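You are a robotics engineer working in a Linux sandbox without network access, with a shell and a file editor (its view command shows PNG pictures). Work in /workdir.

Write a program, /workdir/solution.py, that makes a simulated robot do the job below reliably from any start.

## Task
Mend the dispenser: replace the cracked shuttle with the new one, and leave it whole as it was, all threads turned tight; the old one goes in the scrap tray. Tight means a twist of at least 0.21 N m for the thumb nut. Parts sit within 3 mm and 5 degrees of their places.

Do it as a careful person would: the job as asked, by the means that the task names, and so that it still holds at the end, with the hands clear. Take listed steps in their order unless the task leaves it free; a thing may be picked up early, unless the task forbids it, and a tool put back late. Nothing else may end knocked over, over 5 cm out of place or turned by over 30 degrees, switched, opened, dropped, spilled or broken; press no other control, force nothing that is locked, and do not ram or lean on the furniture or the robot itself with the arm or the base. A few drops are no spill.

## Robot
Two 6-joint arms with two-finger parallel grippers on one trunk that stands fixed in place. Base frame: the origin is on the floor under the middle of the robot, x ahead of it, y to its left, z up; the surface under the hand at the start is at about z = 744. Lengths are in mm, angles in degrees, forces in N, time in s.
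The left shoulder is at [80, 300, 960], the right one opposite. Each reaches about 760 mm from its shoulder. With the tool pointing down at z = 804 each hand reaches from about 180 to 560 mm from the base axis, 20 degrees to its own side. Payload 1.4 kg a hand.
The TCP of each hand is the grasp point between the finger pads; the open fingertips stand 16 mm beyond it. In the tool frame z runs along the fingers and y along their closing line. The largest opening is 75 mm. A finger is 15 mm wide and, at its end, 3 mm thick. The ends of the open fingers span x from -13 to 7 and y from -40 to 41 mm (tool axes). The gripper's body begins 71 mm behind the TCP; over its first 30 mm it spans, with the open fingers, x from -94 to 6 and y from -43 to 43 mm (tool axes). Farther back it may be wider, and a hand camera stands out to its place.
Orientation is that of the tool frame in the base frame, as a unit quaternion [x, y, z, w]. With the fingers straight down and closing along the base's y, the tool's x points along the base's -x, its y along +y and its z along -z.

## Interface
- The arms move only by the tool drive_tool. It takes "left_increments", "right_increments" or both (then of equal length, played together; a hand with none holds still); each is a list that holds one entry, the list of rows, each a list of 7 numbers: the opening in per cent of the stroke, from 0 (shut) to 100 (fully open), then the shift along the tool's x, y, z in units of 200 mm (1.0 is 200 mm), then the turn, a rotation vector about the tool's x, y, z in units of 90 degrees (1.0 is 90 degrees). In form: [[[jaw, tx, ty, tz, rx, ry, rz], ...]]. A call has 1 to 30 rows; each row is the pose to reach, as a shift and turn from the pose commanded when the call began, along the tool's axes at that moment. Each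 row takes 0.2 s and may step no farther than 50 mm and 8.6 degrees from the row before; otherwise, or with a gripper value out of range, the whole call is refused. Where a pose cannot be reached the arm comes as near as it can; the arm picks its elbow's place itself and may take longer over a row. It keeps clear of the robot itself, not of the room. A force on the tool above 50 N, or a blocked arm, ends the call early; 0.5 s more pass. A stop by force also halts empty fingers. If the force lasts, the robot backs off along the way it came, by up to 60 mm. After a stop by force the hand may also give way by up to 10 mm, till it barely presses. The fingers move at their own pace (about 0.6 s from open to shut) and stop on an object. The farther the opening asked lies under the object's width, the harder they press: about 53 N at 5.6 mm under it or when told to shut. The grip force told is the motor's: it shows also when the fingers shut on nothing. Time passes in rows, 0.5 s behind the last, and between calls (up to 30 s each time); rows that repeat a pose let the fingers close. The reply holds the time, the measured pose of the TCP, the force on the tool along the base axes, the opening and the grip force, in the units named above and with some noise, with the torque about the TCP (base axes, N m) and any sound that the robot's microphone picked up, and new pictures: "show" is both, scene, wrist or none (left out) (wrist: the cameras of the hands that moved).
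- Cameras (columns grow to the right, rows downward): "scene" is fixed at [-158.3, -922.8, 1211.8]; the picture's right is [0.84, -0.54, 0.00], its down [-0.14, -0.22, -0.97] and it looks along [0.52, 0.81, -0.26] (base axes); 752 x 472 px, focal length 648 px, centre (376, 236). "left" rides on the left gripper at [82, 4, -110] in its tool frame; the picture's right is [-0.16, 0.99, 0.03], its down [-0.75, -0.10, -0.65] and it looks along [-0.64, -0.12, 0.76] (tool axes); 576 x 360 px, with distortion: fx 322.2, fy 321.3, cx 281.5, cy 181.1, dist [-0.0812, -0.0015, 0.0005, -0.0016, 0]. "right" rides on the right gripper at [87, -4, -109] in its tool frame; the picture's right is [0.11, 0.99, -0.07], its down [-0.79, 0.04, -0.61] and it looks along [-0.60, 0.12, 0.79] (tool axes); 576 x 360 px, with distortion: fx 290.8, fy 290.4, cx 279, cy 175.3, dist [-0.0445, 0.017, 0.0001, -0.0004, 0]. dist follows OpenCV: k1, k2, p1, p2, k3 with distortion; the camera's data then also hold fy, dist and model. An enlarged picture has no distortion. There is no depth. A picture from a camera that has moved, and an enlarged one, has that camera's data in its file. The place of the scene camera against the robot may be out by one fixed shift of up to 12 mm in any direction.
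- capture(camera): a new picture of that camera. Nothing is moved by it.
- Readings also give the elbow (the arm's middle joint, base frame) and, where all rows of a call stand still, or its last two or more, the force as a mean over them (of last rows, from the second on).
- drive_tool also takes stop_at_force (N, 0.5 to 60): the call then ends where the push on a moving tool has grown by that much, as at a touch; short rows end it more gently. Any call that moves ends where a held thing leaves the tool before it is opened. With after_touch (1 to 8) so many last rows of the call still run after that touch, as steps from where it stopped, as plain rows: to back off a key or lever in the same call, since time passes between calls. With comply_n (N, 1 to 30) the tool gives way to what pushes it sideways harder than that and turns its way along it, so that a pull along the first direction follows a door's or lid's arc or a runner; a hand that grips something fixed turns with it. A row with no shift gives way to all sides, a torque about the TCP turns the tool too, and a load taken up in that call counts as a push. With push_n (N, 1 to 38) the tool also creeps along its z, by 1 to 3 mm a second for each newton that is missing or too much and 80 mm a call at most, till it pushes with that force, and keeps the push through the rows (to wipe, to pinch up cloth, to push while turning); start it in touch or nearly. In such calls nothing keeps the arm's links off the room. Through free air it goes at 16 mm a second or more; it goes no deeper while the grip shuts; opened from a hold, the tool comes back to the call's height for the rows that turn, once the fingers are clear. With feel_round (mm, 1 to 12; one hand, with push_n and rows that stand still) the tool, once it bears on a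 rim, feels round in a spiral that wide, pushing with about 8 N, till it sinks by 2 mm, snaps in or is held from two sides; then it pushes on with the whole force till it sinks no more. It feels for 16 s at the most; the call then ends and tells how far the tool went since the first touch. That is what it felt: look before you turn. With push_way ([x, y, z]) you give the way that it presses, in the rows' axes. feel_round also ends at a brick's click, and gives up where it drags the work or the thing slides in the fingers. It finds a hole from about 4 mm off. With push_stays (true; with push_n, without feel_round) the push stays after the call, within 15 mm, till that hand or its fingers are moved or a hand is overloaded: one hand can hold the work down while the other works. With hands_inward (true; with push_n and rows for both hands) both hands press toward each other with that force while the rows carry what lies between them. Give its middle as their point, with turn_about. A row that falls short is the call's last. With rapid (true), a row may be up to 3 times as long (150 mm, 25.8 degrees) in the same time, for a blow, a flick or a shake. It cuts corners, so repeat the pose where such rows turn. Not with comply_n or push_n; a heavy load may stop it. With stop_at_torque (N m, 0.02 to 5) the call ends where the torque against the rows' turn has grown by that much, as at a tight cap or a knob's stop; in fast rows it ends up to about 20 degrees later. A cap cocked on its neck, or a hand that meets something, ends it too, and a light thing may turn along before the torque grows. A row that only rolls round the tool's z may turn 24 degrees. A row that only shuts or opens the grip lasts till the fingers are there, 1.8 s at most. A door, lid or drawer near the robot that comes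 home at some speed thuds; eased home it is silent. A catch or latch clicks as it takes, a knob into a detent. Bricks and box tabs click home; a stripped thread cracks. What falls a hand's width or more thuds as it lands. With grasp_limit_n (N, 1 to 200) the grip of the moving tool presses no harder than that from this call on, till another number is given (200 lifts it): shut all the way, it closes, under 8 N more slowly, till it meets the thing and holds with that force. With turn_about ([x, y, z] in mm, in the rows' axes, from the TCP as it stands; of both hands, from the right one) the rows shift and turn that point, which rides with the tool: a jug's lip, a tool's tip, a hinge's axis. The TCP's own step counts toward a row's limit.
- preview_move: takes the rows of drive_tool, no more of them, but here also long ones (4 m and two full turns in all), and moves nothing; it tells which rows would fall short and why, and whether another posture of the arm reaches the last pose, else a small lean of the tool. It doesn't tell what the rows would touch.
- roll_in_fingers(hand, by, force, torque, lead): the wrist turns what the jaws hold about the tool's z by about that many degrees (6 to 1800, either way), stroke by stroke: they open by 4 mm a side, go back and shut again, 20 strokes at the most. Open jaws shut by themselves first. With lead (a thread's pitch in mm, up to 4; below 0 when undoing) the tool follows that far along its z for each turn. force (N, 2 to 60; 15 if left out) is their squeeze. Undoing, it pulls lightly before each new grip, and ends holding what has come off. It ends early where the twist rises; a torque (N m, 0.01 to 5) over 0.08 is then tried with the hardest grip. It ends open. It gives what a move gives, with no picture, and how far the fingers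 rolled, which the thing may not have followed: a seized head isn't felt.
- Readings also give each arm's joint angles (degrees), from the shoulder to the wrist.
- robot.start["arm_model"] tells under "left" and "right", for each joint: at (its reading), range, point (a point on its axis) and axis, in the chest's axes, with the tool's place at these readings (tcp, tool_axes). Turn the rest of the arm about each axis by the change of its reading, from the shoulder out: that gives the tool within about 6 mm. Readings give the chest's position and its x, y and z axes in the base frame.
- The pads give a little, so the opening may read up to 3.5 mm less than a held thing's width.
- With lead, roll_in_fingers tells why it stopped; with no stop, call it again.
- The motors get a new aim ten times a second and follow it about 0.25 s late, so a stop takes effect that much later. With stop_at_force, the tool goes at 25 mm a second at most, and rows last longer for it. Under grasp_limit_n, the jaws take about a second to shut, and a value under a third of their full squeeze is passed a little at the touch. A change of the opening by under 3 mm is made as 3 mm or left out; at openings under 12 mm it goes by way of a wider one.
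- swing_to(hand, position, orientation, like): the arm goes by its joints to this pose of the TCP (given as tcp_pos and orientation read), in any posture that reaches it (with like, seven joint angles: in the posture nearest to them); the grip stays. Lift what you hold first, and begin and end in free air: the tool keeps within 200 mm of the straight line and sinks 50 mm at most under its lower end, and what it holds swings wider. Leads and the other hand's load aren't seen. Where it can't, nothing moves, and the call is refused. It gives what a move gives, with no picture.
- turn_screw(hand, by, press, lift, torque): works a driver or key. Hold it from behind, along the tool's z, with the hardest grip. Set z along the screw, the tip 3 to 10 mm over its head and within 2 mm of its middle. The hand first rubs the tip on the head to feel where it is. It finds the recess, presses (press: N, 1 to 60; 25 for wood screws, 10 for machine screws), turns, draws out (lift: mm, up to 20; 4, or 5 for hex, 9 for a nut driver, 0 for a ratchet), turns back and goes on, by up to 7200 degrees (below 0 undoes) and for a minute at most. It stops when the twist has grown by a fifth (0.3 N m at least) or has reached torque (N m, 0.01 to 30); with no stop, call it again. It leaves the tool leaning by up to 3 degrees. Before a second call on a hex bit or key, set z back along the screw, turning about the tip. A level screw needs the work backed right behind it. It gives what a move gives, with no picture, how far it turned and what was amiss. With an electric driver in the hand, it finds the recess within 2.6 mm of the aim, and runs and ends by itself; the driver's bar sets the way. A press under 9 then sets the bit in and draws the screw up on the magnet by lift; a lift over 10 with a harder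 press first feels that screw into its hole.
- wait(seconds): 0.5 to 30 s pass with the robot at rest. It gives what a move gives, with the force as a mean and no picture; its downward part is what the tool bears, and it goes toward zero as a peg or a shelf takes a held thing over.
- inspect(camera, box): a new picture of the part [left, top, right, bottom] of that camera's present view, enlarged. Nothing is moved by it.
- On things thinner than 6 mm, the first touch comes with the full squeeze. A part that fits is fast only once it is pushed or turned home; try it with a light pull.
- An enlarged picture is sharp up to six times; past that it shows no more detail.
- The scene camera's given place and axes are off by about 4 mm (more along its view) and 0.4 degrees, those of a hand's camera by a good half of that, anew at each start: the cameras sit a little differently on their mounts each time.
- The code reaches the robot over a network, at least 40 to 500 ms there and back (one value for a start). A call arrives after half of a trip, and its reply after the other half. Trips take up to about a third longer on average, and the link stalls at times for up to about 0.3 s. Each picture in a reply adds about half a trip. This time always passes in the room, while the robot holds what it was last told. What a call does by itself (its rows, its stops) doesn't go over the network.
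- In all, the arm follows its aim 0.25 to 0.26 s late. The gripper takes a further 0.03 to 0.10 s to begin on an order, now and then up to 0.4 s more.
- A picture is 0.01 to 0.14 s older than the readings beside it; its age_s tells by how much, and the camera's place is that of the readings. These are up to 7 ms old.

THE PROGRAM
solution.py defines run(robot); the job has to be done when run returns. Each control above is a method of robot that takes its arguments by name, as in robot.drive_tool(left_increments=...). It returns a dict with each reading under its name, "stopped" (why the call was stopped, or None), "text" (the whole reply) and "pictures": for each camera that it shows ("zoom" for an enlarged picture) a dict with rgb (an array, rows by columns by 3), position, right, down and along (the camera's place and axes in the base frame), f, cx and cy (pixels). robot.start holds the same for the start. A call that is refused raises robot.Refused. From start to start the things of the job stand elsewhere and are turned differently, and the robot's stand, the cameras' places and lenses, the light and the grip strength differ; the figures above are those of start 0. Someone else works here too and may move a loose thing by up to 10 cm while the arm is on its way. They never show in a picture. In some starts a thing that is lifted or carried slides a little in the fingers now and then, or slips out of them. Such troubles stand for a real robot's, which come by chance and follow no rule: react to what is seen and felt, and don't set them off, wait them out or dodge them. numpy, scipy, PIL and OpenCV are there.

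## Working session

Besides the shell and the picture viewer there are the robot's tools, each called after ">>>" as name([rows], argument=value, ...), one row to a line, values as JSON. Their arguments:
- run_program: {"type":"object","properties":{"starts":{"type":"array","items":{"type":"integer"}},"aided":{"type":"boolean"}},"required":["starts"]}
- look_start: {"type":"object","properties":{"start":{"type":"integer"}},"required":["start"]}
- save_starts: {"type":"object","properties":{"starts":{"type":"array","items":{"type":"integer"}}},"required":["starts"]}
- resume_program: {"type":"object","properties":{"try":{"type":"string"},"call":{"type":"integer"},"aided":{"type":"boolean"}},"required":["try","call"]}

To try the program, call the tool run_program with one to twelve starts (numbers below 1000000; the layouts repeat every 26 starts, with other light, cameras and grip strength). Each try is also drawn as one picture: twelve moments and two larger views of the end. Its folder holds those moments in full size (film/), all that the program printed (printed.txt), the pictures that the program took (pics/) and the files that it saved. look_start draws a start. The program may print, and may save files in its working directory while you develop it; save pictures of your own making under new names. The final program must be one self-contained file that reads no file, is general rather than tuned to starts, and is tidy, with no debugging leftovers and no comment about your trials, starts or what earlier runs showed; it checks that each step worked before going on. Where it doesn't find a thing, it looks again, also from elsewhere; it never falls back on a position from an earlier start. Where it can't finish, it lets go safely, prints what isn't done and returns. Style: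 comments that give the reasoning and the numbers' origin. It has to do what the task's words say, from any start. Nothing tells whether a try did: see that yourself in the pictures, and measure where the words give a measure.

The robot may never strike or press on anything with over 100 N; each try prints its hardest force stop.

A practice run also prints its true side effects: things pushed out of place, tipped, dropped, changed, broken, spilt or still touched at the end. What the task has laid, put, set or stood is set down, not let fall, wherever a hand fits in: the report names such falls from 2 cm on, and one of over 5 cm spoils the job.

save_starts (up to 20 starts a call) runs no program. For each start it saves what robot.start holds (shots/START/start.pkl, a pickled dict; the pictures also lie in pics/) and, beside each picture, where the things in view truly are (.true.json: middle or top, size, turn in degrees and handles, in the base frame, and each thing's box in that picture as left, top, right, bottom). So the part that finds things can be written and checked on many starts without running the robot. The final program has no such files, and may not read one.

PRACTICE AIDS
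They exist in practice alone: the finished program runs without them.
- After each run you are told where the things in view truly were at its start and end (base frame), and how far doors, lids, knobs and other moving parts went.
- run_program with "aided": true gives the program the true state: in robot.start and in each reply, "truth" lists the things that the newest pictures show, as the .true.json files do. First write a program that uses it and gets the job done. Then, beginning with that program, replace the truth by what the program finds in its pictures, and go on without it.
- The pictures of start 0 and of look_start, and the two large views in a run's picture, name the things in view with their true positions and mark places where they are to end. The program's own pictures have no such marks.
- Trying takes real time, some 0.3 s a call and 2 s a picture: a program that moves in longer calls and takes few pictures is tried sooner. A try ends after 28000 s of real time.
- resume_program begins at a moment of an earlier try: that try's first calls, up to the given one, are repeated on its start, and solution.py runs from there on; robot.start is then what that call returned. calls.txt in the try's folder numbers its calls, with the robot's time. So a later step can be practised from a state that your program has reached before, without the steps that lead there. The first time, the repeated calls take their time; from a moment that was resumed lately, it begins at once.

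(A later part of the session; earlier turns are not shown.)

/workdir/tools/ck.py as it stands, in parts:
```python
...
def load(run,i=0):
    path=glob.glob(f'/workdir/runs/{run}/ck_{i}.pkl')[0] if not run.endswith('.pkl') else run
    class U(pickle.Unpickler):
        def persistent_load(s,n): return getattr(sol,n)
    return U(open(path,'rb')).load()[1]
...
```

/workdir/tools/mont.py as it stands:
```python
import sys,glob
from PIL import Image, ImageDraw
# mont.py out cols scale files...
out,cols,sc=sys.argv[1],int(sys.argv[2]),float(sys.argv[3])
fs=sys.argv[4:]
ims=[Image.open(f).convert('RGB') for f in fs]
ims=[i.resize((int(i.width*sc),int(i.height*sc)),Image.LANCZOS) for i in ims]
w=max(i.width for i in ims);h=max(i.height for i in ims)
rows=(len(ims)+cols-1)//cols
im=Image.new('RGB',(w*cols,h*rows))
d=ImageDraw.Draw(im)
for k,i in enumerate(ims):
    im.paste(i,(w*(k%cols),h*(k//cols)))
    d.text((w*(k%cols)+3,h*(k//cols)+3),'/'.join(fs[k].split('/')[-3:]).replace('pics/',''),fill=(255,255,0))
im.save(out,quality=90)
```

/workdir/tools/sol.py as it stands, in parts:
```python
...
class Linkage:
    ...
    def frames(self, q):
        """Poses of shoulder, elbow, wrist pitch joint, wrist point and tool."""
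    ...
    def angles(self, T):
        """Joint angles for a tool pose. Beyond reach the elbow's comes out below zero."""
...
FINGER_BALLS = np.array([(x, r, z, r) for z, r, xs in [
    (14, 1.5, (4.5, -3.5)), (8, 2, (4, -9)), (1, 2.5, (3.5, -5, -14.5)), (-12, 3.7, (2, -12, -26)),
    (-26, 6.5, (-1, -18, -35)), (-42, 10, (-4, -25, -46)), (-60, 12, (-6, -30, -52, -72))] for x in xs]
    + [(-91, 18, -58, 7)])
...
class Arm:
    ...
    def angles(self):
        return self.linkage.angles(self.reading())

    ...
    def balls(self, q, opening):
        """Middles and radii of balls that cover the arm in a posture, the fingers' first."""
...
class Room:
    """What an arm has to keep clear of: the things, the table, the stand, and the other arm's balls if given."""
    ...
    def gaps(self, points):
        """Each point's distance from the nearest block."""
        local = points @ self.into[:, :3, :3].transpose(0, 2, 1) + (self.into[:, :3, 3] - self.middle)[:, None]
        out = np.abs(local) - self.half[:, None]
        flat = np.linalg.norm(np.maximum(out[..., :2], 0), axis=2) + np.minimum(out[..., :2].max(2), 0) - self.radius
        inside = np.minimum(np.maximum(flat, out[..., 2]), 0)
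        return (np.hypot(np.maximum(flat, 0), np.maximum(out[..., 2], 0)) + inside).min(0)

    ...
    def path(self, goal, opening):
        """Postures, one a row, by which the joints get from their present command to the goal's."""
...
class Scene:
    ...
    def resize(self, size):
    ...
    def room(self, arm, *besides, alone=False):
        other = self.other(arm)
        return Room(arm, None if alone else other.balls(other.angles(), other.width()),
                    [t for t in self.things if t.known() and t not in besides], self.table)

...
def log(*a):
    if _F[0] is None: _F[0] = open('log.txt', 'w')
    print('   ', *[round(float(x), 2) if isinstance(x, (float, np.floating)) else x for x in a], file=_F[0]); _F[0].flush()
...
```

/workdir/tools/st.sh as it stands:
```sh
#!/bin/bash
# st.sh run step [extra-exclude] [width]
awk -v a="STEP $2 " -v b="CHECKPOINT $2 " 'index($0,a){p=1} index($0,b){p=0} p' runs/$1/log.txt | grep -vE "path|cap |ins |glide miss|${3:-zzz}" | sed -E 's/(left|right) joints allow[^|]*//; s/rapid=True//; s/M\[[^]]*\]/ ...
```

```bash
cd /workdir; tools/st.sh 020_start112 1 twist 200 | tail -42 | head -34; echo; tools/st.sh 020_start110 5 twist 200 | head -34
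```

```text
 #52 L 20r t104.0 p[432.1,224.5,925.5] F[-6.1,4.6,0.4] w24.5 g58.9 
 #53 L 20r t109.0 p[432.6,225.9,926.0] F[-4.4,2.6,0.0] w25.0 g59.5 
 #54 L 20r t114.0 p[432.0,225.5,926.9] F[3.8,-0.7,0.2] w24.6 g59.2 
 look left 0.89 res [1.37 0.3 -0.85 -0.45 -0.29 0.15] moved [1.93 0.15]
 refine thumb nut 0.99 [-0.02 -0.02 0.07 -0.01 -0.06 -0. ]
 RISE 3.31
 #56 L 20r t119.2 p[432.2,225.0,926.8] F[-6.2,3.6,-0.1] w25.0 g58.9 
 #57 L 20r t124.2 p[432.1,225.3,927.4] F[-3.0,3.4,0.2] w24.7 g59.2 
 #58 L 20r t129.2 p[432.2,225.3,928.1] F[-4.0,2.6,0.6] w25.0 g58.9 
 #59 L 2r t130.1 p[431.4,225.3,928.8] F[-3.4,1.7,-5.8] w25.0 g59.3 
 PULL 4.64 0.79
 #60 L 21r t135.4 p[432.0,224.9,928.4] F[-6.5,3.6,-0.2] w24.5 g58.9 
 look left 0.89 res [1.35 0.8 -0.4 -0.5 -0.29 0.28] moved [1.99 0.28]
 refine thumb nut 0.97 [-0.02 -0.02 0.07 -0.08 -0.13 0. ]
 RISE 5.16
 #62 L 2r t136.6 p[431.0,225.2,929.2] F[-7.6,4.0,-8.6] w24.5 g59.0 
 PULL 5.16 0.86
 #63 L 21r t141.8 p[431.9,225.3,928.3] F[-2.8,3.7,0.1] w24.7 g59.3 
 #64 L 2r t143.0 p[431.6,226.0,929.2] F[-9.7,4.4,-8.4] w24.7 g59.3 
 PULL 5.6 1.01
 #65 L 21r t148.2 p[432.2,225.4,928.6] F[-6.2,4.4,1.1] w24.7 g59.0 
 #66 L 2r t149.1 p[431.5,225.7,929.6] F[-1.5,2.4,-4.3] w24.6 g59.2 
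 PULL 6.05 1.07
 #67 L 21r t154.3 p[431.9,225.2,929.7] F[-7.1,4.4,0.2] w24.6 g58.7 
 #68 L 2r t155.3 p[429.9,225.7,938.8] F[-0.8,0.5,-1.8] w24.6 g59.0 
 PULL 6.49 9.13
 #69 L 1r t156.1 p[428.4,226.7,946.7] F[-2.2,1.4,-2.0] w24.6 g59.5 
 #70 L 12r t158.2 p[402.6,215.9,945.9] F[0.0,-0.8,0.0] w0.0 g42.3 heard: thud, thud | stopped in row 6 (left hand): the held thing left the tool; the commanded pose is now the measured one
 #71 swing L like=[14.8, 15.4, 0.0, 93.9, 59.6, 100.8, 35.3] t158.9 p[402.6,215.9,945.9] F[0.1,-0.6,-0.1] w0.0 g41.9 
 TROUBLE taking off the first nut the left arm stopped: stopped in row 6 (left hand): the held thing left the tool; the commanded pose is now the measured one
 #72 L 2r t160.1 p[402.5,215.7,945.9] F[-0.3,-0.05,-0.3] w40.0 g0.0 
 NUTHAND left 25 -89.26 70.74
 #73 L 5r t161.8 p[284.6,252.4,1002.3] F[3.9,-2.1,3.3] w75.0 g0.1 
 note thumb nut 0.9 (array([815.27, 103.91, 748.35]), 4.077059529977416e-05)

 STEP 5 putting back the first nut
 NUTHAND left 25 -99.1 60.9
 #228 R 24r t523.6 p[252.5,-391.3,1019.4] F[2.2,0.3,1.1] w49.0 g0.0 
 #229 L 16r t527.6 p[516.4,121.8,933.5] F[-9.0,3.7,-2.3] w37.1 g0.0 
 look left 0.85 res [1.02 -0.14 0.39 -0.24 1.19 0.12] moved [1.05 0.12]
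 refine thumb nut 0.83 [-0.84 2.1 0.09 0.17 -0.06 -0. ]
 #231 L 1r t529.4 p[518.7,120.4,926.0] F[5.1,-1.3,1.2] w37.1 g0.1 
 #232 L 7r t531.6 p[518.1,119.4,905.5] F[0.0,-0.8,-0.2] w37.1 g0.1 
 look left 0.8 res [-0.57 -1.1 -0.19 -0.11 1.19 -0.19] moved [2.44 0.18]
 refine thumb nut 0.89 [0.03 -0.07 0.09 0.04 -0.22 0. ]
 #234 L 6r t534.3 p[519.1,119.6,904.4] F[-6.6,3.5,-1.6] w37.1 g0.0 
 #235 L 1r t535.6 p[519.3,120.6,904.2] F[-3.15,0.8,-0.14] w22.4 g53.7 
 #236 L 2r t536.8 p[517.4,121.6,924.2] F[-2.0,0.4,-1.2] w22.4 g54.1 
 #237 L 1r t537.9 p[509.1,138.2,928.9] F[7.8,-4.0,1.7] w23.7 g0.0 
 #238 L 7r t539.0 p[507.1,137.2,928.1] F[-2.3,1.2,-0.7] w0.0 g40.4 stopped in row 1 (left hand): the held thing left the tool; the commanded pose is now the measured one
 #239 swing L like=[18.8, 32.6, 0.0, 75.2, 47.4, 82.8, -13.9] t540.0 p[507.3,137.1,928.2] F[2.1,-0.5,0.2] w0.0 g41.1 heard: thud
 TROUBLE putting back the first nut the left arm stopped: stopped in row 1 (left hand): the held thing left the tool; the commanded pose is now the measured one
 #240 L 2r t541.5 p[507.3,137.1,928.1] F[0.6,0.5,0.0] w40.0 g0.0 
 #241 L 2r t542.7 p[507.4,138.0,945.8] F[1.5,-0.1,-0.8] w40.0 g0.1 
 NUTHAND left 25 -99.1 60.9
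 #242 L 5r t544.6 p[399.1,185.8,989.7] F[1.7,-0.9,-0.8] w74.9 g0.0 
 note thumb nut 0.64 (array([784.05, 159.72, 878. ]), 0.00011884309132803717)
 TROUBLE putting back the first nut the left arm can't reach [780. 161. 926.]
 NUTHAND left 25 -99.1 60.9
 TROUBLE putting back the first nut the left arm can't reach [780. 161. 926.]
 NUTHAND left 25 -99.1 60.9
 TROUBLE putting back the first nut the left arm can't reach [780. 161. 926.]
 NUTHAND left 25 -99.1 60.9
 TROUBLE putting back the first nut the left arm can't reach [780. 161. 926.]
 #244 L 10r t548.2 p[261.7,387.3,1020.2] F[3.1,-0.7,2.2] w37.1 g0.1 
```

```bash
cd /workdir && tools/st.sh 020_start108 4 twist 330 | head -60 | cut -c1-330 | grep -v "look\|refine" | head -44; python3 - <<'EOF'
import pickle
rec=pickle.load(open('/workdir/runs/020_start108/rec.pkl','rb'))
last=None
for i,(c,a,r) in enumerate(rec):
    th=[(t['centre'],t['tilt']) for t in r.get('truth',[]) if t['name']=='thumb nut' and 'centre' in t]
    if 'heard' in r['text'] or 'left the tool' in r['text']: print(i+1,[l for l in r['text'].split('\n') if 'heard' in l or 'stopped' in l])
    if th and any(t[0][2]<880 for t in th) and not last: print(i+1,th); last=1
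EOF
```

```text
 STEP 4 fitting the new shuttle
 EXCHANGE 0.82 left -1 61
 PLAN 0.75 right tilt 42.0 [-0. -59.71 23.53] None
 #168 R 17r t423.7 p[426.3,-58.1,803.9] F[-8.4,-2.7,1.5] w59.0 g0.2 
 note new shuttle 0.9 (array([390.03, -3.14, 729.11]), 35.6707851755517)
 #170 R 1r t425.5 p[426.6,-55.4,796.6] F[-6.0,-1.3,1.7] w59.0 g0.0 
 #171 R 9r t428.2 p[423.3,-53.2,762.9] F[-1.1,-0.5,-0.8] w59.0 g0.1 
 #173 R 6r t431.0 p[423.6,-53.9,758.8] F[3.0,0.4,-0.8] w59.0 g0.1 
 #174 R 1r t432.3 p[422.9,-54.0,758.6] F[-0.47,-0.03,0.03] w32.4 g60.4 
 #175 R 3r t433.8 p[421.4,-54.5,796.8] F[-1.1,-0.7,-1.3] w32.4 g59.9 
 #177 R 18r t439.2 p[299.2,147.6,846.3] F[-1.6,-4.2,0.7] w32.4 g60.1 
 #179 L 11r t443.2 p[451.1,284.5,841.3] F[-3.8,-3.1,1.3] w67.3 g0.1 
 #181 L 1r t445.1 p[447.8,272.7,833.5] F[1.7,2.2,0.6] w67.3 g0.1 
 #182 L 9r t447.8 p[456.9,237.3,821.6] F[2.3,1.5,-0.8] w67.3 g0.0 
 #184 L 6r t450.7 p[458.3,237.8,818.4] F[1.2,0.3,-0.5] w67.3 g0.1 
 #185 L 1r t452.5 p[458.0,237.7,818.4] F[1.2,0.77,0.38] w53.2 g59.0 
 #187 L 10r t456.1 p[457.8,238.6,827.4] F[1.2,-1.7,-3.1] w53.2 g59.7 
 LIFT 1.5 8.56 5.48
 #188 L 7r t458.4 p[458.2,238.4,831.3] F[2.0,-0.6,-3.7] w53.2 g59.9 
 LIFT 2.67 4.12 5.48
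 #189 L 6r t460.5 p[457.6,238.3,832.4] F[3.6,0.6,-4.5] w53.2 g60.2 
 LIFT 3.24 2.61 5.48
 #190 L 6r t462.6 p[458.0,238.1,834.5] F[-1.1,-0.8,-3.3] w53.2 g59.9 
 LIFT 3.59 0.15 5.48
 #191 R 9r t464.4 p[312.2,143.5,819.5] F[1.6,3.4,-0.3] w32.4 g60.1 right hand out of reach, approached as far as the arm can: row 4 (row 4: the arm would meet the robot's body; short by 14.0 mm and 3.0 degrees)
 #192 swing R like=[66.2, 43.4, 0.0, 85.9, 23.9, 118.3, 45.0] t465.6 p[312.3,142.9,818.7] F[1.4,4.0,0.1] w32.4 g59.8 
 TROUBLE fitting the new shuttle the right arm stopped: it fell short
 #193 R 1r t466.6 p[311.8,143.1,819.1] F[0.1,-1.6,-0.9] w32.4 g59.3 
 #194 L 11r t469.8 p[457.7,237.2,818.5] F[1.9,0.7,-0.9] w53.2 g59.7 
 #195 L 2r t471.3 p[457.8,236.9,818.4] F[-0.4,0.3,-0.6] w68.2 g0.0 
 #196 L 4r t473.0 p[444.5,279.0,834.9] F[-1.5,-3.0,-1.0] w68.2 g0.1 
 #197 L 11r t476.1 p[255.2,386.3,1021.1] F[-0.8,-0.4,-3.2] w68.2 g0.2 
 EXCHANGE 0.82 left -1 61
 PLAN 0.78 right tilt 41.46 [0.39 -59.69 21.89] None
 #198 R 1r t477.4 p[300.4,145.0,845.1] F[-1.2,-7.6,-1.3] w32.4 g59.7 
 #200 L 11r t481.5 p[449.5,291.6,839.6] F[-5.8,-4.3,1.5] w68.2 g0.0 
 #202 L 1r t483.6 p[446.5,279.0,832.5] F[3.2,3.1,0.0] w68.2 g0.1 
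 #203 L 9r t486.3 p[456.1,239.8,821.6] F[5.3,3.0,-1.6] w68.2 g0.0 
 #205 L 6r t489.4 p[457.2,240.1,819.2] F[-5.0,-3.1,2.4] w68.2 g0.1 
 #206 L 1r t491.3 p[456.6,239.4,818.9] F[-1.86,-0.54,0.5] w53.0 g60.1 
 #208 L 10r t494.9 p[457.2,240.9,828.1] F[1.1,-1.3,-3.6] w53.0 g60.3 
 LIFT 1.5 8.63 5.54
 #209 L 7r t497.3 p[456.6,240.0,831.8] F[-0.1,-0.7,-3.4] w53.0 g60.3 
 LIFT 2.67 4.1 5.54
251 ['heard: thud']
251 [([464.0, 214.0, 910.0], 1), ([677.0, 179.0, 743.0], 0)]
```

```bash
cd /workdir && tools/st.sh 020_start108 4 twist 200 | awk '/#240 /,/#254 /'; cat > /tmp/b.py <<'EOF'
import sys; sys.path.insert(0,'/workdir/tools')
from ck import *
j=load('020_start108',3); rec=pickle.load(open('/workdir/runs/020_start108/rec.pkl','rb'))
for i,(c,a,r) in enumerate(rec):
    if 'would meet' in r['text']:
        j.link.state=r; arm=j.arms[1]; off=arm.offsets; arm.residue=np.zeros(6)
        for o in (off,0*off):
            arm.offsets=o
            pts,rad=arm.balls(arm.angles(),32); room=Room(arm,None,[],j.table); g=room.gaps(pts)-rad; k=np.argsort(g)[:3]
            print(i+1,o,[(int(x-2*len(FINGER_BALLS)),round(g[x]),pts[x].round()) for x in k])
        arm.offsets=off
        print([F[:3,3].round() for F in arm.linkage.frames(arm.angles())]); break
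EOF
python3 /tmp/b.py; ls runs/020_start108/film
```

```text
 #240 L 11r t555.4 p[253.5,390.0,1023.0] F[1.6,0.1,1.7] w68.2 g0.1 
 EXCHANGE 0.83 left -1 61
 PLAN 0.69 right tilt 40.95 [0.41 -59.25 21.78] None
 #241 R 1r t556.7 p[301.3,143.2,838.9] F[-2.2,-7.8,-1.1] w32.4 g60.2 
 look right 0.89 res [1.56 1.13 1.95 -0.58 1.05 -1.05] moved [3.13 1.06]
 refine new shuttle 0.91 [-0.1 0.06 -1.16 -1.07 0.06 0.08]
 #243 L 11r t560.5 p[448.7,287.8,837.2] F[-4.8,-2.4,0.6] w68.2 g0.1 
 look left 0.86 res [5.95 3.62 -0.49 0.57 0. -0.71] moved [5.76 0.71]
 #245 L 1r t562.4 p[445.9,275.9,829.4] F[3.8,3.2,-2.2] w68.2 g0.1 
 #246 L 9r t565.1 p[457.0,237.5,819.3] F[2.6,1.9,-0.2] w68.2 g0.1 
 look left 0.85 res [4.51 2.52 -1.19 0.68 0.27 -0.8 ] moved [4.41 0.8 ]
 #248 L 6r t567.9 p[456.8,239.3,817.8] F[5.1,1.0,-1.7] w68.2 g0.1 
 #249 L 1r t569.7 p[456.5,239.2,817.6] F[-1.94,-1.74,0.04] w53.3 g59.5 
 look left 0.85 res [4.58 1.56 -1.02 0.92 0.32 -0.95] moved [3.94 0.95]
 #251 L 10r t573.3 p[456.9,240.2,826.7] F[0.6,-0.5,-3.0] w53.3 g60.2 heard: thud
 LIFT 1.5 8.28 5.5
 #252 L 7r t575.7 p[456.3,238.1,831.4] F[-3.9,-2.1,-2.2] w53.3 g59.6 
 LIFT 2.63 2.81 5.5
 #253 L 6r t577.8 p[456.4,238.6,832.5] F[3.3,2.5,-4.4] w53.3 g59.8 
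 LIFT 3.01 1.43 5.5
 #254 L 6r t579.9 p[457.0,238.0,833.2] F[2.6,1.3,-3.7] w53.3 g59.9 
191 [-0.07  1.34 -0.68 -0.59 -0.13 -0.52] [(17, 7, array([185.,  96., 851.])), (16, 24, array([192., 112., 876.])), (18, 35, array([ 107., -193., 1057.]))]
191 [-0.  0. -0. -0. -0. -0.] [(17, 5, array([183.,  95., 858.])), (16, 26, array([190., 110., 883.])), (18, 34, array([ 106., -196., 1060.]))]
[array([  68., -282.,  960.]), array([ 141., -116., 1152.]), array([ 234.,   92., 1043.]), array([247., 123., 977.]), array([312., 143., 820.])]
00_0s.png
01_27s.png
02_58s.png
03_97s.png
04_125s.png
05_168s.png
06_218s.png
07_283s.png
08_356s.png
09_448s.png
10_557s.png
11_652s.png
```

View /workdir/runs/020_start108/film.png

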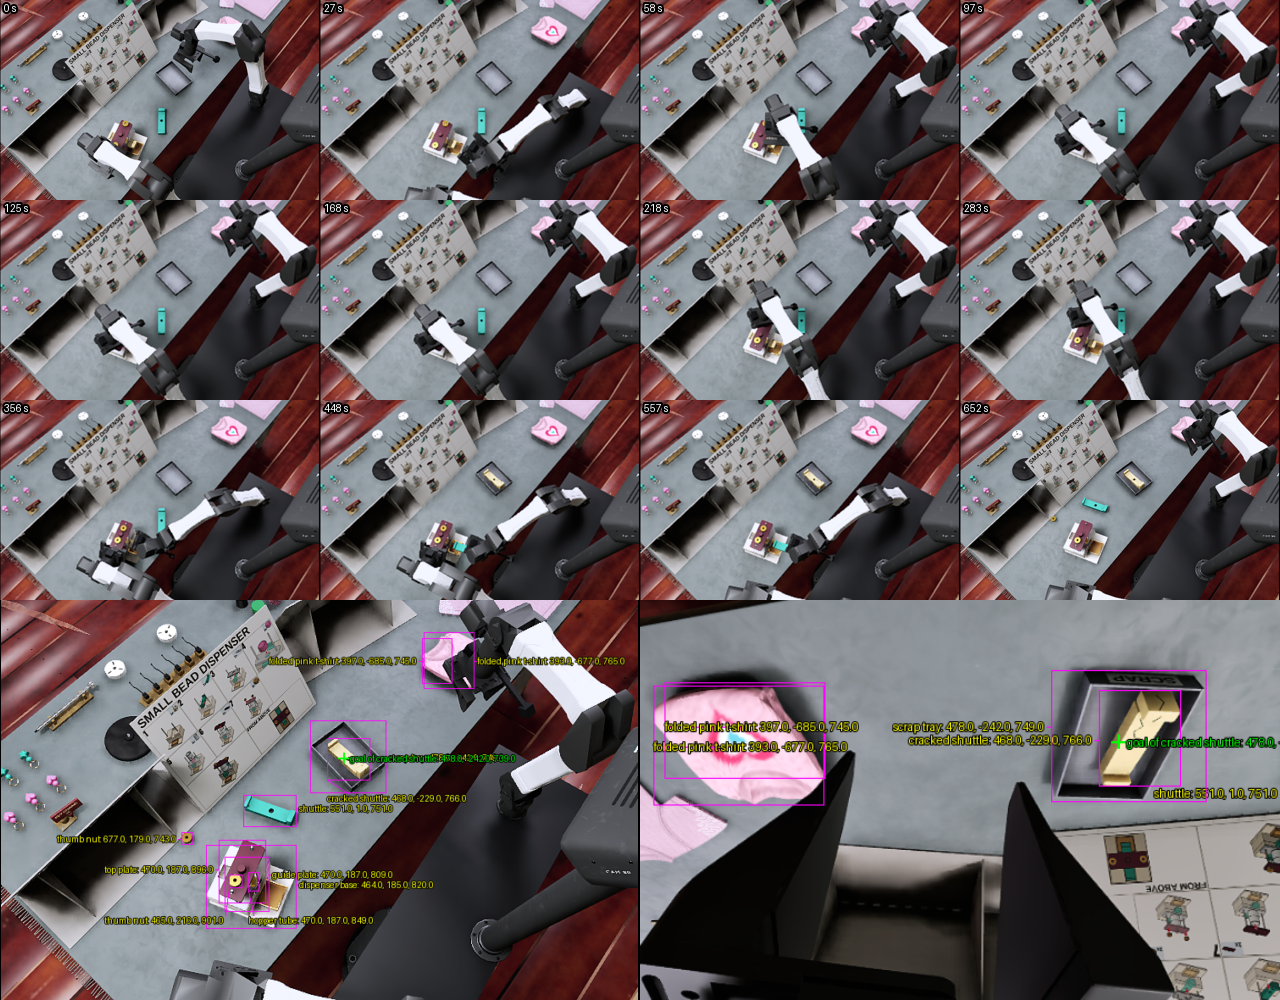

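```bash
cd /workdir && cat > tools/track.py <<'EOF'
import pickle,sys,numpy as np
run,name=sys.argv[1:3]; lo,hi=(map(int,sys.argv[3:5]) if len(sys.argv)>3 else (0,9999))
rec=pickle.load(open(f'/workdir/runs/{run}/rec.pkl','rb')); last=None
for i,(c,a,r) in enumerate(rec):
    if not lo<=i+1<=hi or c not in('capture','inspect'): continue
    th=[(*map(int,t['centre']),int(t['yaw']),t['tilt']) for t in r.get('truth',[]) if t['name'] in name.split(',') and 'centre' in t]
    if th and th!=last: print(i+1,*th); last=th
EOF
python3 tools/track.py 020_start108 "thumb nut,top plate" 100 260; python3 tools/track.py 020_start108 "cracked shuttle" 145 170;  tools/st.sh 020_start108 3 twist 200 | tail -16
```

```text
101 (470, 188, 896, -76, 0) (465, 216, 901, 45, 0) (482, 137, 907, 38, 0)
111 (470, 187, 896, -76, 0) (464, 215, 901, 45, 0) (474, 159, 926, 46, 2)
118 (470, 187, 896, -76, 0) (464, 215, 901, 45, 0) (477, 160, 901, 47, 0)
145 (470, 188, 910, -76, 0) (465, 216, 916, 45, 0) (477, 161, 916, 46, 0)
156 (470, 187, 896, -76, 0) (464, 216, 901, 45, 0) (477, 160, 901, 46, 0)
199 (469, 187, 896, -76, 0) (464, 216, 901, 45, 0) (476, 160, 901, 47, 0)
207 (470, 187, 896, -76, 0) (464, 216, 901, 45, 0) (477, 160, 901, 46, 0)
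220 (470, 187, 896, -76, 0) (465, 215, 901, 45, 0) (477, 160, 901, 47, 0)
242 (469, 187, 896, -76, 0) (464, 214, 901, 45, 0) (476, 160, 901, 47, 0)
145 (446, 181, 803, -77, 1)
156 (367, 160, 812, -76, 12)
159 (457, -260, 811, -104, 7)
167 (468, -229, 766, -104, 11)
 refine cracked shuttle 0.91 [-0.77 1.15 -0.45 0.18 0.25 0.56]
 PLAN 0.45 right tilt 44.51 [0.17 -61.11 28.84] None
 #157 R 1r t398.0 p[312.1,145.3,844.7] F[1.9,6.2,-2.6] w32.2 g59.7 
 #158 R 18r t402.6 p[401.2,-246.1,830.1] F[-3.7,0.0,0.6] w32.2 g59.6 
 refine cracked shuttle 0.97 [-0.16 -1.5 0.33 -0.2 0.01 0.02]
 refine scrap tray 0.8 [3.03 10.06 -1.51 0.56 0.86 -0.39]
 #160 R 9r t406.0 p[401.4,-216.9,820.6] F[-0.1,0.1,-0.9] w32.2 g60.5 
 #161 R 6r t408.1 p[404.5,-217.5,821.6] F[0.4,0.8,-1.4] w32.2 g59.4 
 #162 R 3r t409.6 p[407.3,-215.8,801.3] F[-0.6,0.9,0.8] w32.2 g59.9 
 #163 R 8r t412.1 p[410.2,-215.7,789.6] F[-0.6,0.7,1.1] w32.2 g60.0 
 #164 R 2r t413.7 p[410.3,-215.7,789.2] F[-0.2,0.2,0.3] w45.2 g0.1 
 #165 R 4r t415.4 p[411.2,-216.5,833.4] F[-0.8,-0.7,-1.6] w45.2 g0.0 
 #166 R 5r t417.3 p[386.0,-269.8,896.9] F[-7.3,-0.2,-1.4] w75.0 g0.0 
 tray 0.38 [np.float64(56.0), np.float64(80.0)] 0.97 [56. 78.5 27. ] [473.26 -245.09 735.9 ] 75.62
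 note scrap tray 0.83 (array([473.26, -245.09, 735.9 ]), 75.62128023571105)
 refine cracked shuttle 0.62 [-0.02 0.32 -1.34 -0.77 -0.62 -4.03]
```

```bash
cd /workdir && cat > tools/show.py <<'EOF'
import sys; sys.path.insert(0,'/workdir/tools')
import pickle,cv2,numpy as np
run=sys.argv[1]; V=pickle.load(open(f'/workdir/runs/{run}/views.pkl','rb')); ims=[]
for n in map(int,sys.argv[4:]):
    im=cv2.resize(cv2.imdecode(V[n]['rgb'],-1),(576,360))[::-1,::-1,::-1].copy(); cv2.putText(im,str(n),(5,20),0,.7,(0,255,0),2); ims.append(im)
cols,scale=int(sys.argv[2]),float(sys.argv[3])
while len(ims)%cols: ims.append(0*ims[0])
cv2.imwrite('/tmp/v.png',cv2.resize(np.vstack([np.hstack(ims[i:i+cols]) for i in range(0,len(ims),cols)]),None,fx=scale,fy=scale,interpolation=cv2.INTER_AREA))
EOF
python3 tools/show.py 020_start108 3 0.8 156 159 167 242 244 250
```

```text
(no output)
```

View /tmp/v.png

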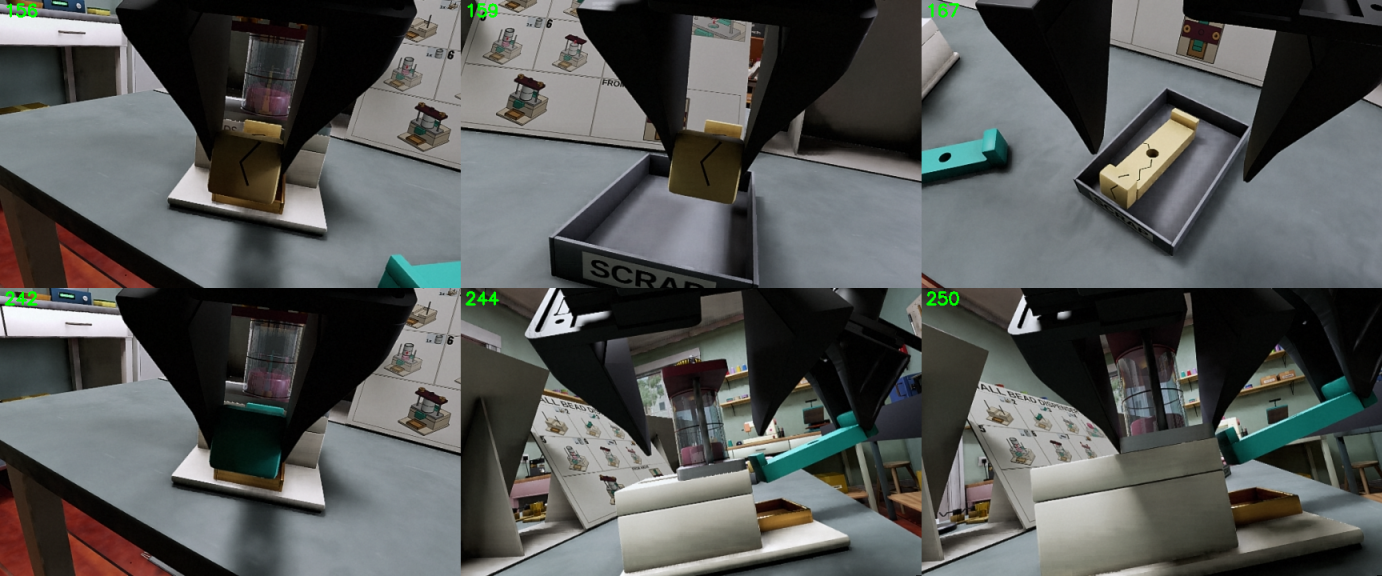

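```bash
cd /workdir && grep -h "heard" runs/020*/log.txt | sed -E 's/ p\[.*g[0-9.]+ / /' | cut -c1-150; cat > tools/tr.sh <<'EOF'
#!/bin/bash
# tr.sh run lines-before lines-after [nth]
grep -vE "path|cap |ins " runs/$1/log.txt | sed -E 's/(left|right) joints allow[^|]*//; s/rapid=True//; s/M\[[^]]*\]//; s/drive //; s/ +/ /g; s/\[ /[/g' | grep -m${4:-1} -B$2 -A$3 TROUBLE | tail -$(($2+$3+1)) | cut -c1-140
EOF
chmod +x tools/tr.sh; tools/tr.sh 020_start106 14 12; echo; tools/tr.sh 020_start114 24 24
```

```text
    #251 drive L 10r rapid=True t573.3 heard: thud
    #239 swing L like=[18.8, 32.6, 0.0, 75.2, 47.4, 82.8, -13.9] t540.0 heard: thud
    #70 drive L 12r rapid=True t158.2 heard: thud, thud | stopped in row 6 (left hand): the held thing left the tool; the commanded pose is now the me
 #268 L 16r t588.3 p[564.1,186.7,912.3] F[-10.3,-0.3,0.7] w22.0 g58.5 
 twist 0.15
 #269 L 16r t592.6 p[565.0,188.0,913.5] F[-9.0,-0.9,1.9] w21.7 g57.8 
 twist 0.14
 #270 L 16r t597.0 p[564.4,185.6,915.2] F[4.4,0.1,3.0] w21.8 g57.9 
 twist 0.04
 look left 0.76 res [3.58 2.81 -3.4 -0.07 0.9 0.33] moved [3.72 0.32]
 refine thumb nut 0.74 [-0.02 0.01 0.78 0.4 -0.25 0. ]
 RISE 3.41
 #272 L 16r t601.8 p[564.3,189.3,909.9] F[-8.6,0.8,-0.7] w21.6 g58.1 
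 twist 0.18
 #273 L 16r t606.1 p[563.9,189.6,909.1] F[-5.8,-0.4,0.2] w21.8 g57.9 
 twist 0.21
 #274 L 16r t610.7 p[554.2,182.9,901.9] F[-12.2,-1.6,-2.6] w0.0 g36.5 
 TROUBLE putting back the first nut the fingers have missed the thumb nut
 #275 L 2r t612.1 p[535.7,175.4,905.2] F[-3.0,0.9,3.6] w39.6 g0.0 
 #276 L 3r t613.5 p[534.4,175.8,932.9] F[8.9,-0.7,0.7] w40.0 g0.0 
 NUTHAND left 41 -80.4 49.6
 #277 L 8r t615.8 p[558.6,182.7,933.6] F[-9.8,2.9,-1.3] w40.0 g0.1 
 look left 0.83 res [-0.48 1.03 -0.99 -0.46 0.09 0.53] moved [0.3 0.54]
 refine thumb nut 0.75 [-0.27 -0.12 0.16 0.63 -0.21 0. ]
 RISE 2.96
 #279 L 1r t617.2 p[562.2,184.1,925.8] F[1.6,-1.2,-0.6] w40.0 g0.0 
 #280 L 8r t619.5 p[563.2,184.8,900.9] F[-0.6,0.1,-0.7] w40.0 g0.0 
 glide miss [-0.11 -1.23 -1.67 -0.25 0.45 -0.25]
 #281 L 13r t623.0 p[564.4,186.9,913.8] F[-11.2,0.2,1.4] w21.8 g57.9 
 twist 0.14

 SLIDE 30 0 0.7
 #251 L 9r t595.6 p[397.1,98.7,853.2] F[-0.6,0.2,-0.4] w31.5 g54.8 
 glide miss [0.93 -1.12 0.61 -0.01 -0.14 -0.21]
 SLIDE 50 0 1.19
 #252 L 9r t598.1 p[410.5,93.6,836.0] F[-0.9,0.6,-0.7] w31.5 g54.2 
 glide miss [-0.17 -0.18 -0.23 0.17 -0.07 -0.18]
 SLIDE 69.0 0 -0.11
 look left 0.85 res [0.29 -0.65 -0.74 0.65 1.71 0.15] moved [1.42 0.15]
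 refine new shuttle 0.89 [0.05 -0.32 0.27 0.2 -0. 0.05]
 #254 R 12r t601.8 p[483.6,30.1,828.4] F[-0.3,0.5,-1.1] w51.3 g55.5 
 glide miss [-0.45 0.23 -0.08 0.35 0.04 0.38]
 #255 R 2r t603.1 p[483.1,30.3,828.0] F[-0.4,0.3,0.5] w66.3 g0.1 
 #256 R 4r t604.7 p[470.1,-11.0,846.6] F[5.7,3.8,-3.3] w66.3 g0.1 
 #257 R 19r t609.3 p[243.5,-395.5,1030.7] F[0.3,0.1,-1.6] w66.3 g0.0 
 #258 L 9r t611.9 p[427.2,87.9,837.1] F[-0.1,0.2,-0.7] w31.5 g54.9 
 glide miss [0.97 0.23 0.64 -0.06 -0.31 -0.23]
 SLIDE 88.0 0 0.87
 #259 L 10r t614.6 p[433.7,88.5,837.6] F[2.0,-2.6,-1.6] w31.5 g55.4 
 glide miss [-1.68 -1.52 -0.14 0.03 0.29 -0.23]
 #260 L 2r t616.0 p[433.1,88.8,837.6] F[1.7,-1.1,-1.3] w49.5 g0.1 
 #261 L 3r t617.3 p[415.7,96.0,865.8] F[2.6,-0.9,-0.9] w49.5 g0.0 
 look left 0.84 res [-0.58 0.55 -1.57 0.11 0.37 0.12] moved [0.89 0.12]
 refine new shuttle 0.89 [-0.16 -2.38 -0.17 0.41 -0. -0.01]
 HOME -2.39
 TROUBLE fitting the new shuttle the new shuttle isn't home
 EXCHANGE 0.91 right 1 61
 #263 L 1r t618.9 p[415.6,93.8,867.1] F[-2.3,1.5,-0.1] w49.5 g0.1 
 look left 0.83 res [-0.45 0.71 -0.68 0.14 0.53 0.12] moved [0.98 0.12]
 refine new shuttle 0.91 [-0.09 0.21 0.17 0.09 -0. 0.03]
 #265 L 1r t620.3 p[418.8,92.3,860.1] F[-2.3,1.4,1.0] w49.5 g0.1 
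 #266 L 8r t622.7 p[439.8,83.2,843.5] F[0.7,-0.7,-0.4] w49.5 g0.1 
 glide miss [-4.78 1.74 -3.97 0.63 1. -0.16]
 #267 L 6r t624.6 p[436.7,84.0,840.8] F[2.6,-2.2,-0.7] w49.5 g0.1 
 glide miss [-1.54 0.94 -1.49 0.26 0.57 -0.26]
 look left 0.86 res [1.06 -0.67 -0.58 0.78 2.57 0.4 ] moved [2.31 0.4 ]
 refine new shuttle 0.8 [0.07 2.69 0.52 -0.42 0. 0.03]
 #269 L 6r t627.0 p[437.9,85.4,839.0] F[0.3,-0.6,-0.4] w49.5 g0.0 
 glide miss [-1.55 0.13 -1.57 0.15 0.29 -0.28]
 #270 L 1r t628.2 p[437.1,85.7,838.3] F[1.27,-0.73,0.09] w31.5 g54.8 
 look left 0.88 res [0.86 -1.14 -0.45 0.9 2.56 0.4 ] moved [2.45 0.4 ]
 #272 L 6r t630.6 p[433.2,86.6,838.7] F[4.8,-2.6,-1.7] w31.5 g55.1 
 glide miss [0.42 0.21 0.04 0.1 -0. 0.04]
 SLIDE 88.0 0 -0.35
 #273 L 10r t633.4 p[439.1,84.3,839.7] F[4.9,-2.5,-1.6] w31.5 g54.5 
 glide miss [-1.82 1.24 -1.24 0.22 0.5 -0.17]
 #274 L 2r t634.7 p[437.8,85.1,840.3] F[1.6,-0.6,0.4] w49.5 g0.0 
 #275 L 3r t636.0 p[415.5,93.6,867.2] F[3.3,-1.6,-1.8] w49.5 g0.0 
 look left 0.86 res [-0.44 0.47 -1.69 0.13 0.48 0.09] moved [0.73 0.09]
 refine new shuttle 0.89 [0.13 -0.85 -0.11 0.35 -0. 0.08]
```

```bash
cd /workdir && tools/tr.sh 020_start114 22 16 2; echo; tools/tr.sh 020_start115 42 3 | grep -v "glide miss"
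```

```text
 #279 L 1r t641.4 p[502.3,107.9,955.3] F[1.6,0.0,1.8] w37.5 g0.1 
 #280 L 7r t643.6 p[502.6,107.0,932.5] F[0.5,0.9,-1.3] w37.5 g0.1 
 glide miss [0.64 -0.59 -0.93 0.09 -0.09 0.05]
 look left 0.81 res [1.96 1.2 0.29 0.71 -0.24 0.42] moved [3.27 0.42]
 refine thumb nut 0.89 [0.1 -0.11 0.07 0.33 -0.04 -0. ]
 #282 L 6r t646.1 p[501.6,105.3,932.0] F[8.2,-1.8,1.9] w37.5 g0.2 
 glide miss [0.31 -1.25 -2.9 0.02 0.02 -0. ]
 #283 L 1r t647.2 p[501.6,105.7,929.9] F[4.34,-1.16,2.19] w24.0 g55.2 
 #284 L 2r t648.4 p[500.2,106.9,957.8] F[-6.0,2.3,-3.0] w24.0 g54.9 
 #285 L 1r t649.3 p[503.2,123.2,960.1] F[-10.0,3.2,-5.2] w24.0 g54.9 
 #286 L 7r t651.5 p[506.4,126.6,949.1] F[-4.4,0.2,-2.1] w24.0 g55.0 
 glide miss [0.76 -1.83 -0.21 -0.05 -0.12 -0.09]
 look left 0.84 res [1.42 0.47 0.71 0.59 0.04 0.06] moved [2. 0.06]
 refine thumb nut 0.9 [-0.04 -0.02 1.77 -0.65 -0.04 -0. ]
 #289 L 6r t654.4 p[506.4,127.5,942.6] F[2.2,-0.9,0.8] w24.0 g54.9 
 glide miss [1.48 -1.79 1.09 0.02 -0.47 -0.09]
 #290 L 6r t656.5 p[506.3,125.4,942.5] F[0.3,0.2,0.3] w24.0 g55.1 
 glide miss [1.49 0.21 1.34 -0.17 0.14 0.12]
 #291 L 6r t658.5 p[508.9,127.0,946.1] F[-3.2,0.5,-1.9] w24.0 g54.4 
 glide miss [-1.17 -1.38 -2.26 -0.04 0.02 -0.11]
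 #292 L 6r t660.4 p[507.0,123.8,940.9] F[-3.5,0.6,-2.4] w24.0 g55.1 
 glide miss [0.73 1.77 2.9 0.14 -0.23 0.1 ]
 TROUBLE putting back the first nut the left hand does not get to its aim
 #293 L 2r t661.5 p[506.3,124.1,963.6] F[-11.6,3.5,-4.8] w24.0 g55.2 
 NUTHAND left 25 -99.27 60.73
 #294 L 1r t662.5 p[507.7,126.3,962.6] F[-1.9,-0.1,0.0] w24.0 g54.5 
 #295 L 7r t664.7 p[508.2,126.9,948.1] F[-6.4,1.0,-2.5] w24.0 g55.0 
 glide miss [-0.52 -1.21 -1.29 0.04 0.04 0.12]
 look left 0.84 res [1.13 -0.5 0.86 0.54 0.01 0.05] moved [1.21 0.05]
 refine thumb nut 0.9 [0. 0.06 -0.03 -0. -0.02 -0. ]
 #298 L 6r t667.5 p[508.6,127.3,945.1] F[0.9,-0.2,0.1] w24.0 g55.5 
 glide miss [-0.52 -0.63 -1.39 0. 0.07 -0.04]
 #299 L 6r t669.5 p[508.4,127.5,944.3] F[1.4,-0.3,0.7] w24.0 g55.9 
 glide miss [-0.28 -0.81 -0.61 0.1 0. -0.03]
 #300 L 6r t671.5 p[508.1,127.3,944.7] F[-3.8,1.1,-2.0] w24.0 g55.2 
 glide miss [-0. -0.63 -1.01 -0.17 0.06 0.05]
 #301 L 6r t673.4 p[508.4,126.2,940.8] F[3.9,-0.9,1.0] w24.0 g55.3 
 glide miss [-0.24 0.41 2.88 0.02 -0.08 -0.01]
 #302 L 9r t676.1 p[507.4,125.9,936.7] F[-0.3,0.6,-0.3] w24.0 g54.5 

 LIFT 4.98 2.43 12.26
 #228 R 6r t487.7 p[503.9,141.2,850.6] F[1.6,1.3,-5.7] w54.0 g58.9 
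 LIFT 5.13 0.23 12.26
 #229 L 7r t489.7 p[358.7,235.5,805.7] F[-2.9,1.0,-0.9] w32.8 g58.8 
 #230 L 6r t491.5 p[364.6,234.0,809.7] F[0.1,0.9,0.3] w32.8 g58.5 
 look left 0.94 res [1.83 1.82 -0.54 0.25 0.75 -0.26] moved [2.18 0.26]
 refine hopper 0.71 [0.01 0.01 -5.73 0.01 -0.01 -0. ]
 GAP 6.31 0.42
 #233 R 7r t494.0 p[503.7,141.6,852.5] F[1.0,1.9,-7.6] w54.0 g58.9 
 LIFT 5.13 4.3 12.28
 #234 R 6r t495.8 p[503.9,141.5,852.6] F[0.7,0.1,-6.9] w54.0 g58.7 
 LIFT 5.4 4.27 12.28
 #235 R 6r t497.6 p[504.0,141.5,852.9] F[2.1,2.9,-7.6] w54.0 g58.9 
 LIFT 5.66 3.86 12.28
 #236 R 6r t499.4 p[503.9,141.6,853.0] F[1.7,2.1,-6.8] w54.0 g58.5 
 LIFT 5.89 3.82 12.28
 #237 R 6r t501.3 p[505.5,140.4,853.8] F[9.2,8.2,-10.0] w54.0 g59.0 
 LIFT 6.12 2.77 12.28
 #238 R 6r t503.1 p[503.8,141.7,853.3] F[0.5,1.2,-7.0] w54.0 g58.5 
 LIFT 6.29 3.52 12.28
 #239 R 6r t504.9 p[504.6,141.4,853.4] F[5.5,3.9,-7.6] w54.0 g58.5 
 LIFT 6.51 3.18 12.28
 #240 R 6r t506.7 p[504.8,141.2,853.5] F[3.4,2.4,-8.8] w54.0 g59.3 
 LIFT 6.7 3.09 12.28
 #241 R 6r t508.5 p[504.5,141.7,853.7] F[4.0,4.9,-10.1] w54.0 g58.9 
 LIFT 6.89 3.01 12.28
 #242 R 6r t510.3 p[505.0,141.1,853.9] F[3.7,3.3,-8.3] w54.0 g58.9 
 LIFT 7.08 2.73 12.28
 TROUBLE fitting the new shuttle the hopper doesn't rise as it should
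 #243 L 1r t511.1 p[363.4,234.7,812.9] F[0.8,-0.2,-2.9] w32.8 g59.1 
 #244 R 22r t516.1 p[502.3,139.9,837.0] F[-3.6,-3.7,-0.8] w54.0 g59.1 
```

```bash
cd /workdir && python3 tools/track.py 020_start115 "guide plate,top plate" 140 275; grep -h "LIFT\|GAP\|ENTER" runs/020_start115/log.txt | awk '{printf "%s %s/%s; ", substr($1,1,1),$2,$3} END{print ""}'; for r in runs/020*; do echo $r $(grep -h "GAP" $r/log.txt | awk '{printf "G%s/%s ", $2,$3}') $(grep -h "ENTER" $r/log.txt | awk '{printf "E%s ", $4}') $(grep -h "PECK" $r/log.txt | awk '{printf "P%s ", $2}') $(grep -h "HOME" $r/log.txt | awk '{printf "H%s ", $2}'); done; for r in runs/020*; do echo $r $(grep -h "WRING" $r/log.txt | awk '{printf "%s%.0f%s ", ($2=="True"?"":"~"),$3,($4>0.2?"*":"")}'); done; python3 tools/mont.py /tmp/v.png 2 0.6 runs/020_start115/o0232_hop.jpg runs/020_start115/pics/*_right.png 2>/dev/null | head -0; ls runs/020_start115/o02[2-3]*
```

```text
140 (518, 180, 818, -110, 0) (518, 180, 906, -109, 0)
149 (518, 180, 818, -109, 0) (518, 180, 906, -109, 0)
160 (518, 181, 831, -110, 1) (518, 181, 919, -109, 1)
171 (518, 180, 818, -110, 0) (518, 180, 906, -110, 0)
219 (518, 180, 818, -109, 0) (518, 180, 906, -109, 0)
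231 (518, 180, 826, -109, 6) (518, 181, 916, -110, 3)
249 (518, 179, 818, -110, 0) (518, 179, 906, -110, 0)
258 (517, 180, 818, -110, 0) (518, 180, 906, -110, 0)
270 (518, 180, 827, -109, 4) (518, 181, 916, -110, 3)
L 1.5/13.43; L 2.3/12.34; L 3.04/11.12; L 3.71/8.03; L 4.19/6.0; L 4.55/4.31; L 4.8/3.27; L 5.0/0.82; L 5.05/1.35; L 5.13/-0.92; G 3.54/0.29; L 5.07/2.05; L 5.2/0.04; L 1.5/12.6; L 2.27/12.2; L 3.02/8.11; L 3.51/8.04; L 4.01/6.01; L 4.37/5.7; L 4.72/4.29; L 4.98/2.43; L 5.13/0.23; G 6.31/0.42; L 5.13/4.3; L 5.4/4.27; L 5.66/3.86; L 5.89/3.82; L 6.12/2.77; L 6.29/3.52; L 6.51/3.18; L 6.7/3.09; L 6.89/3.01; L 7.08/2.73; L 1.5/13.59; L 2.32/11.69; L 3.03/10.47; L 3.67/9.6; L 4.25/7.96; L 4.73/6.84; L 5.15/4.34; L 5.41/4.23; L 5.67/2.32; L 5.81/1.05; G 6.2/0.17; L 5.87/1.67; L 5.98/-0.07; E 0/2; 
runs/020_start105 G1.2/0.32 G1.46/0.26 G-0.18/0.42 G-0.09/0.53 G0.02/0.56 E1.34 E1.19 E0.89 E10.66 P0 P0 H-1.29
runs/020_start106 G1.8/0.35 G2.84/0.4 E8.76 P0 P0 H0.5
runs/020_start107 G0.74/0.23 G1.75/0.28 E10.0 P0 P0 H0.91
runs/020_start108 G1.04/0.39
runs/020_start109 G3.55/0.28 G3.31/0.21 E9.96 P0 P0 H2.39
runs/020_start110 G1.97/0.37 G1.95/0.28 E8.82 H-1.64
runs/020_start112
runs/020_start113 G0.71/0.43 G1.74/0.98 E8.72 P0 P0 H1.27
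runs/020_start114 G1.76/0.38 G1.72/0.48 E10.5 P0 P0 H-2.39 H-0.86
runs/020_start115 G3.54/0.29 G6.31/0.42 G6.2/0.17 E8.36 P0 P0 H3.13
runs/020_start116
runs/020_start117 G2.09/1.06 G2.33/0.44 G0.18/0.12 G0.45/0.41 G0.32/0.1 E0.78 E0.5 E0.97 E9.17 P0 P0 P1 H-0.22
runs/020_start105 ~149 ~150 ~150 ~149 112 9 ~24* 19* 0* 1* 0* 1*
runs/020_start106 ~140 ~123 128 92 ~26* ~26* 1* ~26* 1* ~26* 0* 4*
runs/020_start107 ~130 ~148 ~129 20 16 11 ~25* 7* 3* 1* 1* 1*
runs/020_start108
runs/020_start109 ~149 ~149 ~149 73 95 2 ~25* 1* ~25* 0* ~24* -0* 1* 0*
runs/020_start110
runs/020_start112
runs/020_start113 ~149 ~149 ~149 ~149 2 11 5* ~25* 2* 3* 2* 1*
runs/020_start114 ~149 ~150 97 11 24* 21* 1* 3*
runs/020_start115 ~139 ~129 116 67 6* ~25* 1* ~25* 1* 1* 1* 1*
runs/020_start116
runs/020_start117 ~139 ~149 118 ~149 1 12 2* ~26* 1* ~25* 1* ~25* 0* 1*
runs/020_start115/o0232_hop.jpg
```

```bash
cd /workdir && python3 tools/show.py 020_start115 2 1 219 231 232 271 && tools/st.sh 020_start115 4 "LIFT" 200 | awk '/#212 /,/#224 /'
```

```text
 #212 R 23r t461.8 p[486.8,93.4,854.9] F[2.7,1.9,-0.8] w69.0 g0.1 
 look right 0.85 res [-0.53 0.04 0.69 -0.45 0.45 0.11] moved [0.77 0.1 ]
 #214 R 1r t462.9 p[489.5,101.2,847.7] F[-4.5,-3.5,1.0] w69.0 g0.1 
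 #215 R 9r t465.3 p[502.7,138.1,836.1] F[3.3,4.2,-0.6] w69.0 g0.1 
 look right 0.77 res [-1.75 0.25 -0.28 0.07 0.24 -0.33] moved [1.39 0.33]
 #217 R 6r t467.3 p[503.5,140.2,835.1] F[-0.2,-0.3,-0.1] w69.0 g0.1 
 #218 R 1r t468.9 p[502.5,141.1,834.6] F[1.08,0.67,0.24] w54.0 g58.8 
 look right 0.81 res [-0.32 0.16 -0.05 -0.22 0.23 -1.43] moved [1.02 1.43]
 #220 R 13r t472.3 p[503.6,139.4,839.2] F[8.3,7.6,-5.6] w54.0 g58.8 
 #221 R 7r t474.3 p[503.3,139.7,839.6] F[4.5,3.5,-6.0] w54.0 g59.1 
 #222 R 7r t476.4 p[503.1,140.6,843.7] F[8.3,6.4,-6.7] w54.0 g58.7 
 #223 R 7r t478.4 p[503.4,140.4,843.6] F[1.8,1.0,-5.3] w54.0 g59.4 
 #224 R 7r t480.4 p[503.7,140.5,845.3] F[4.1,3.9,-7.0] w54.0 g59.5 
```

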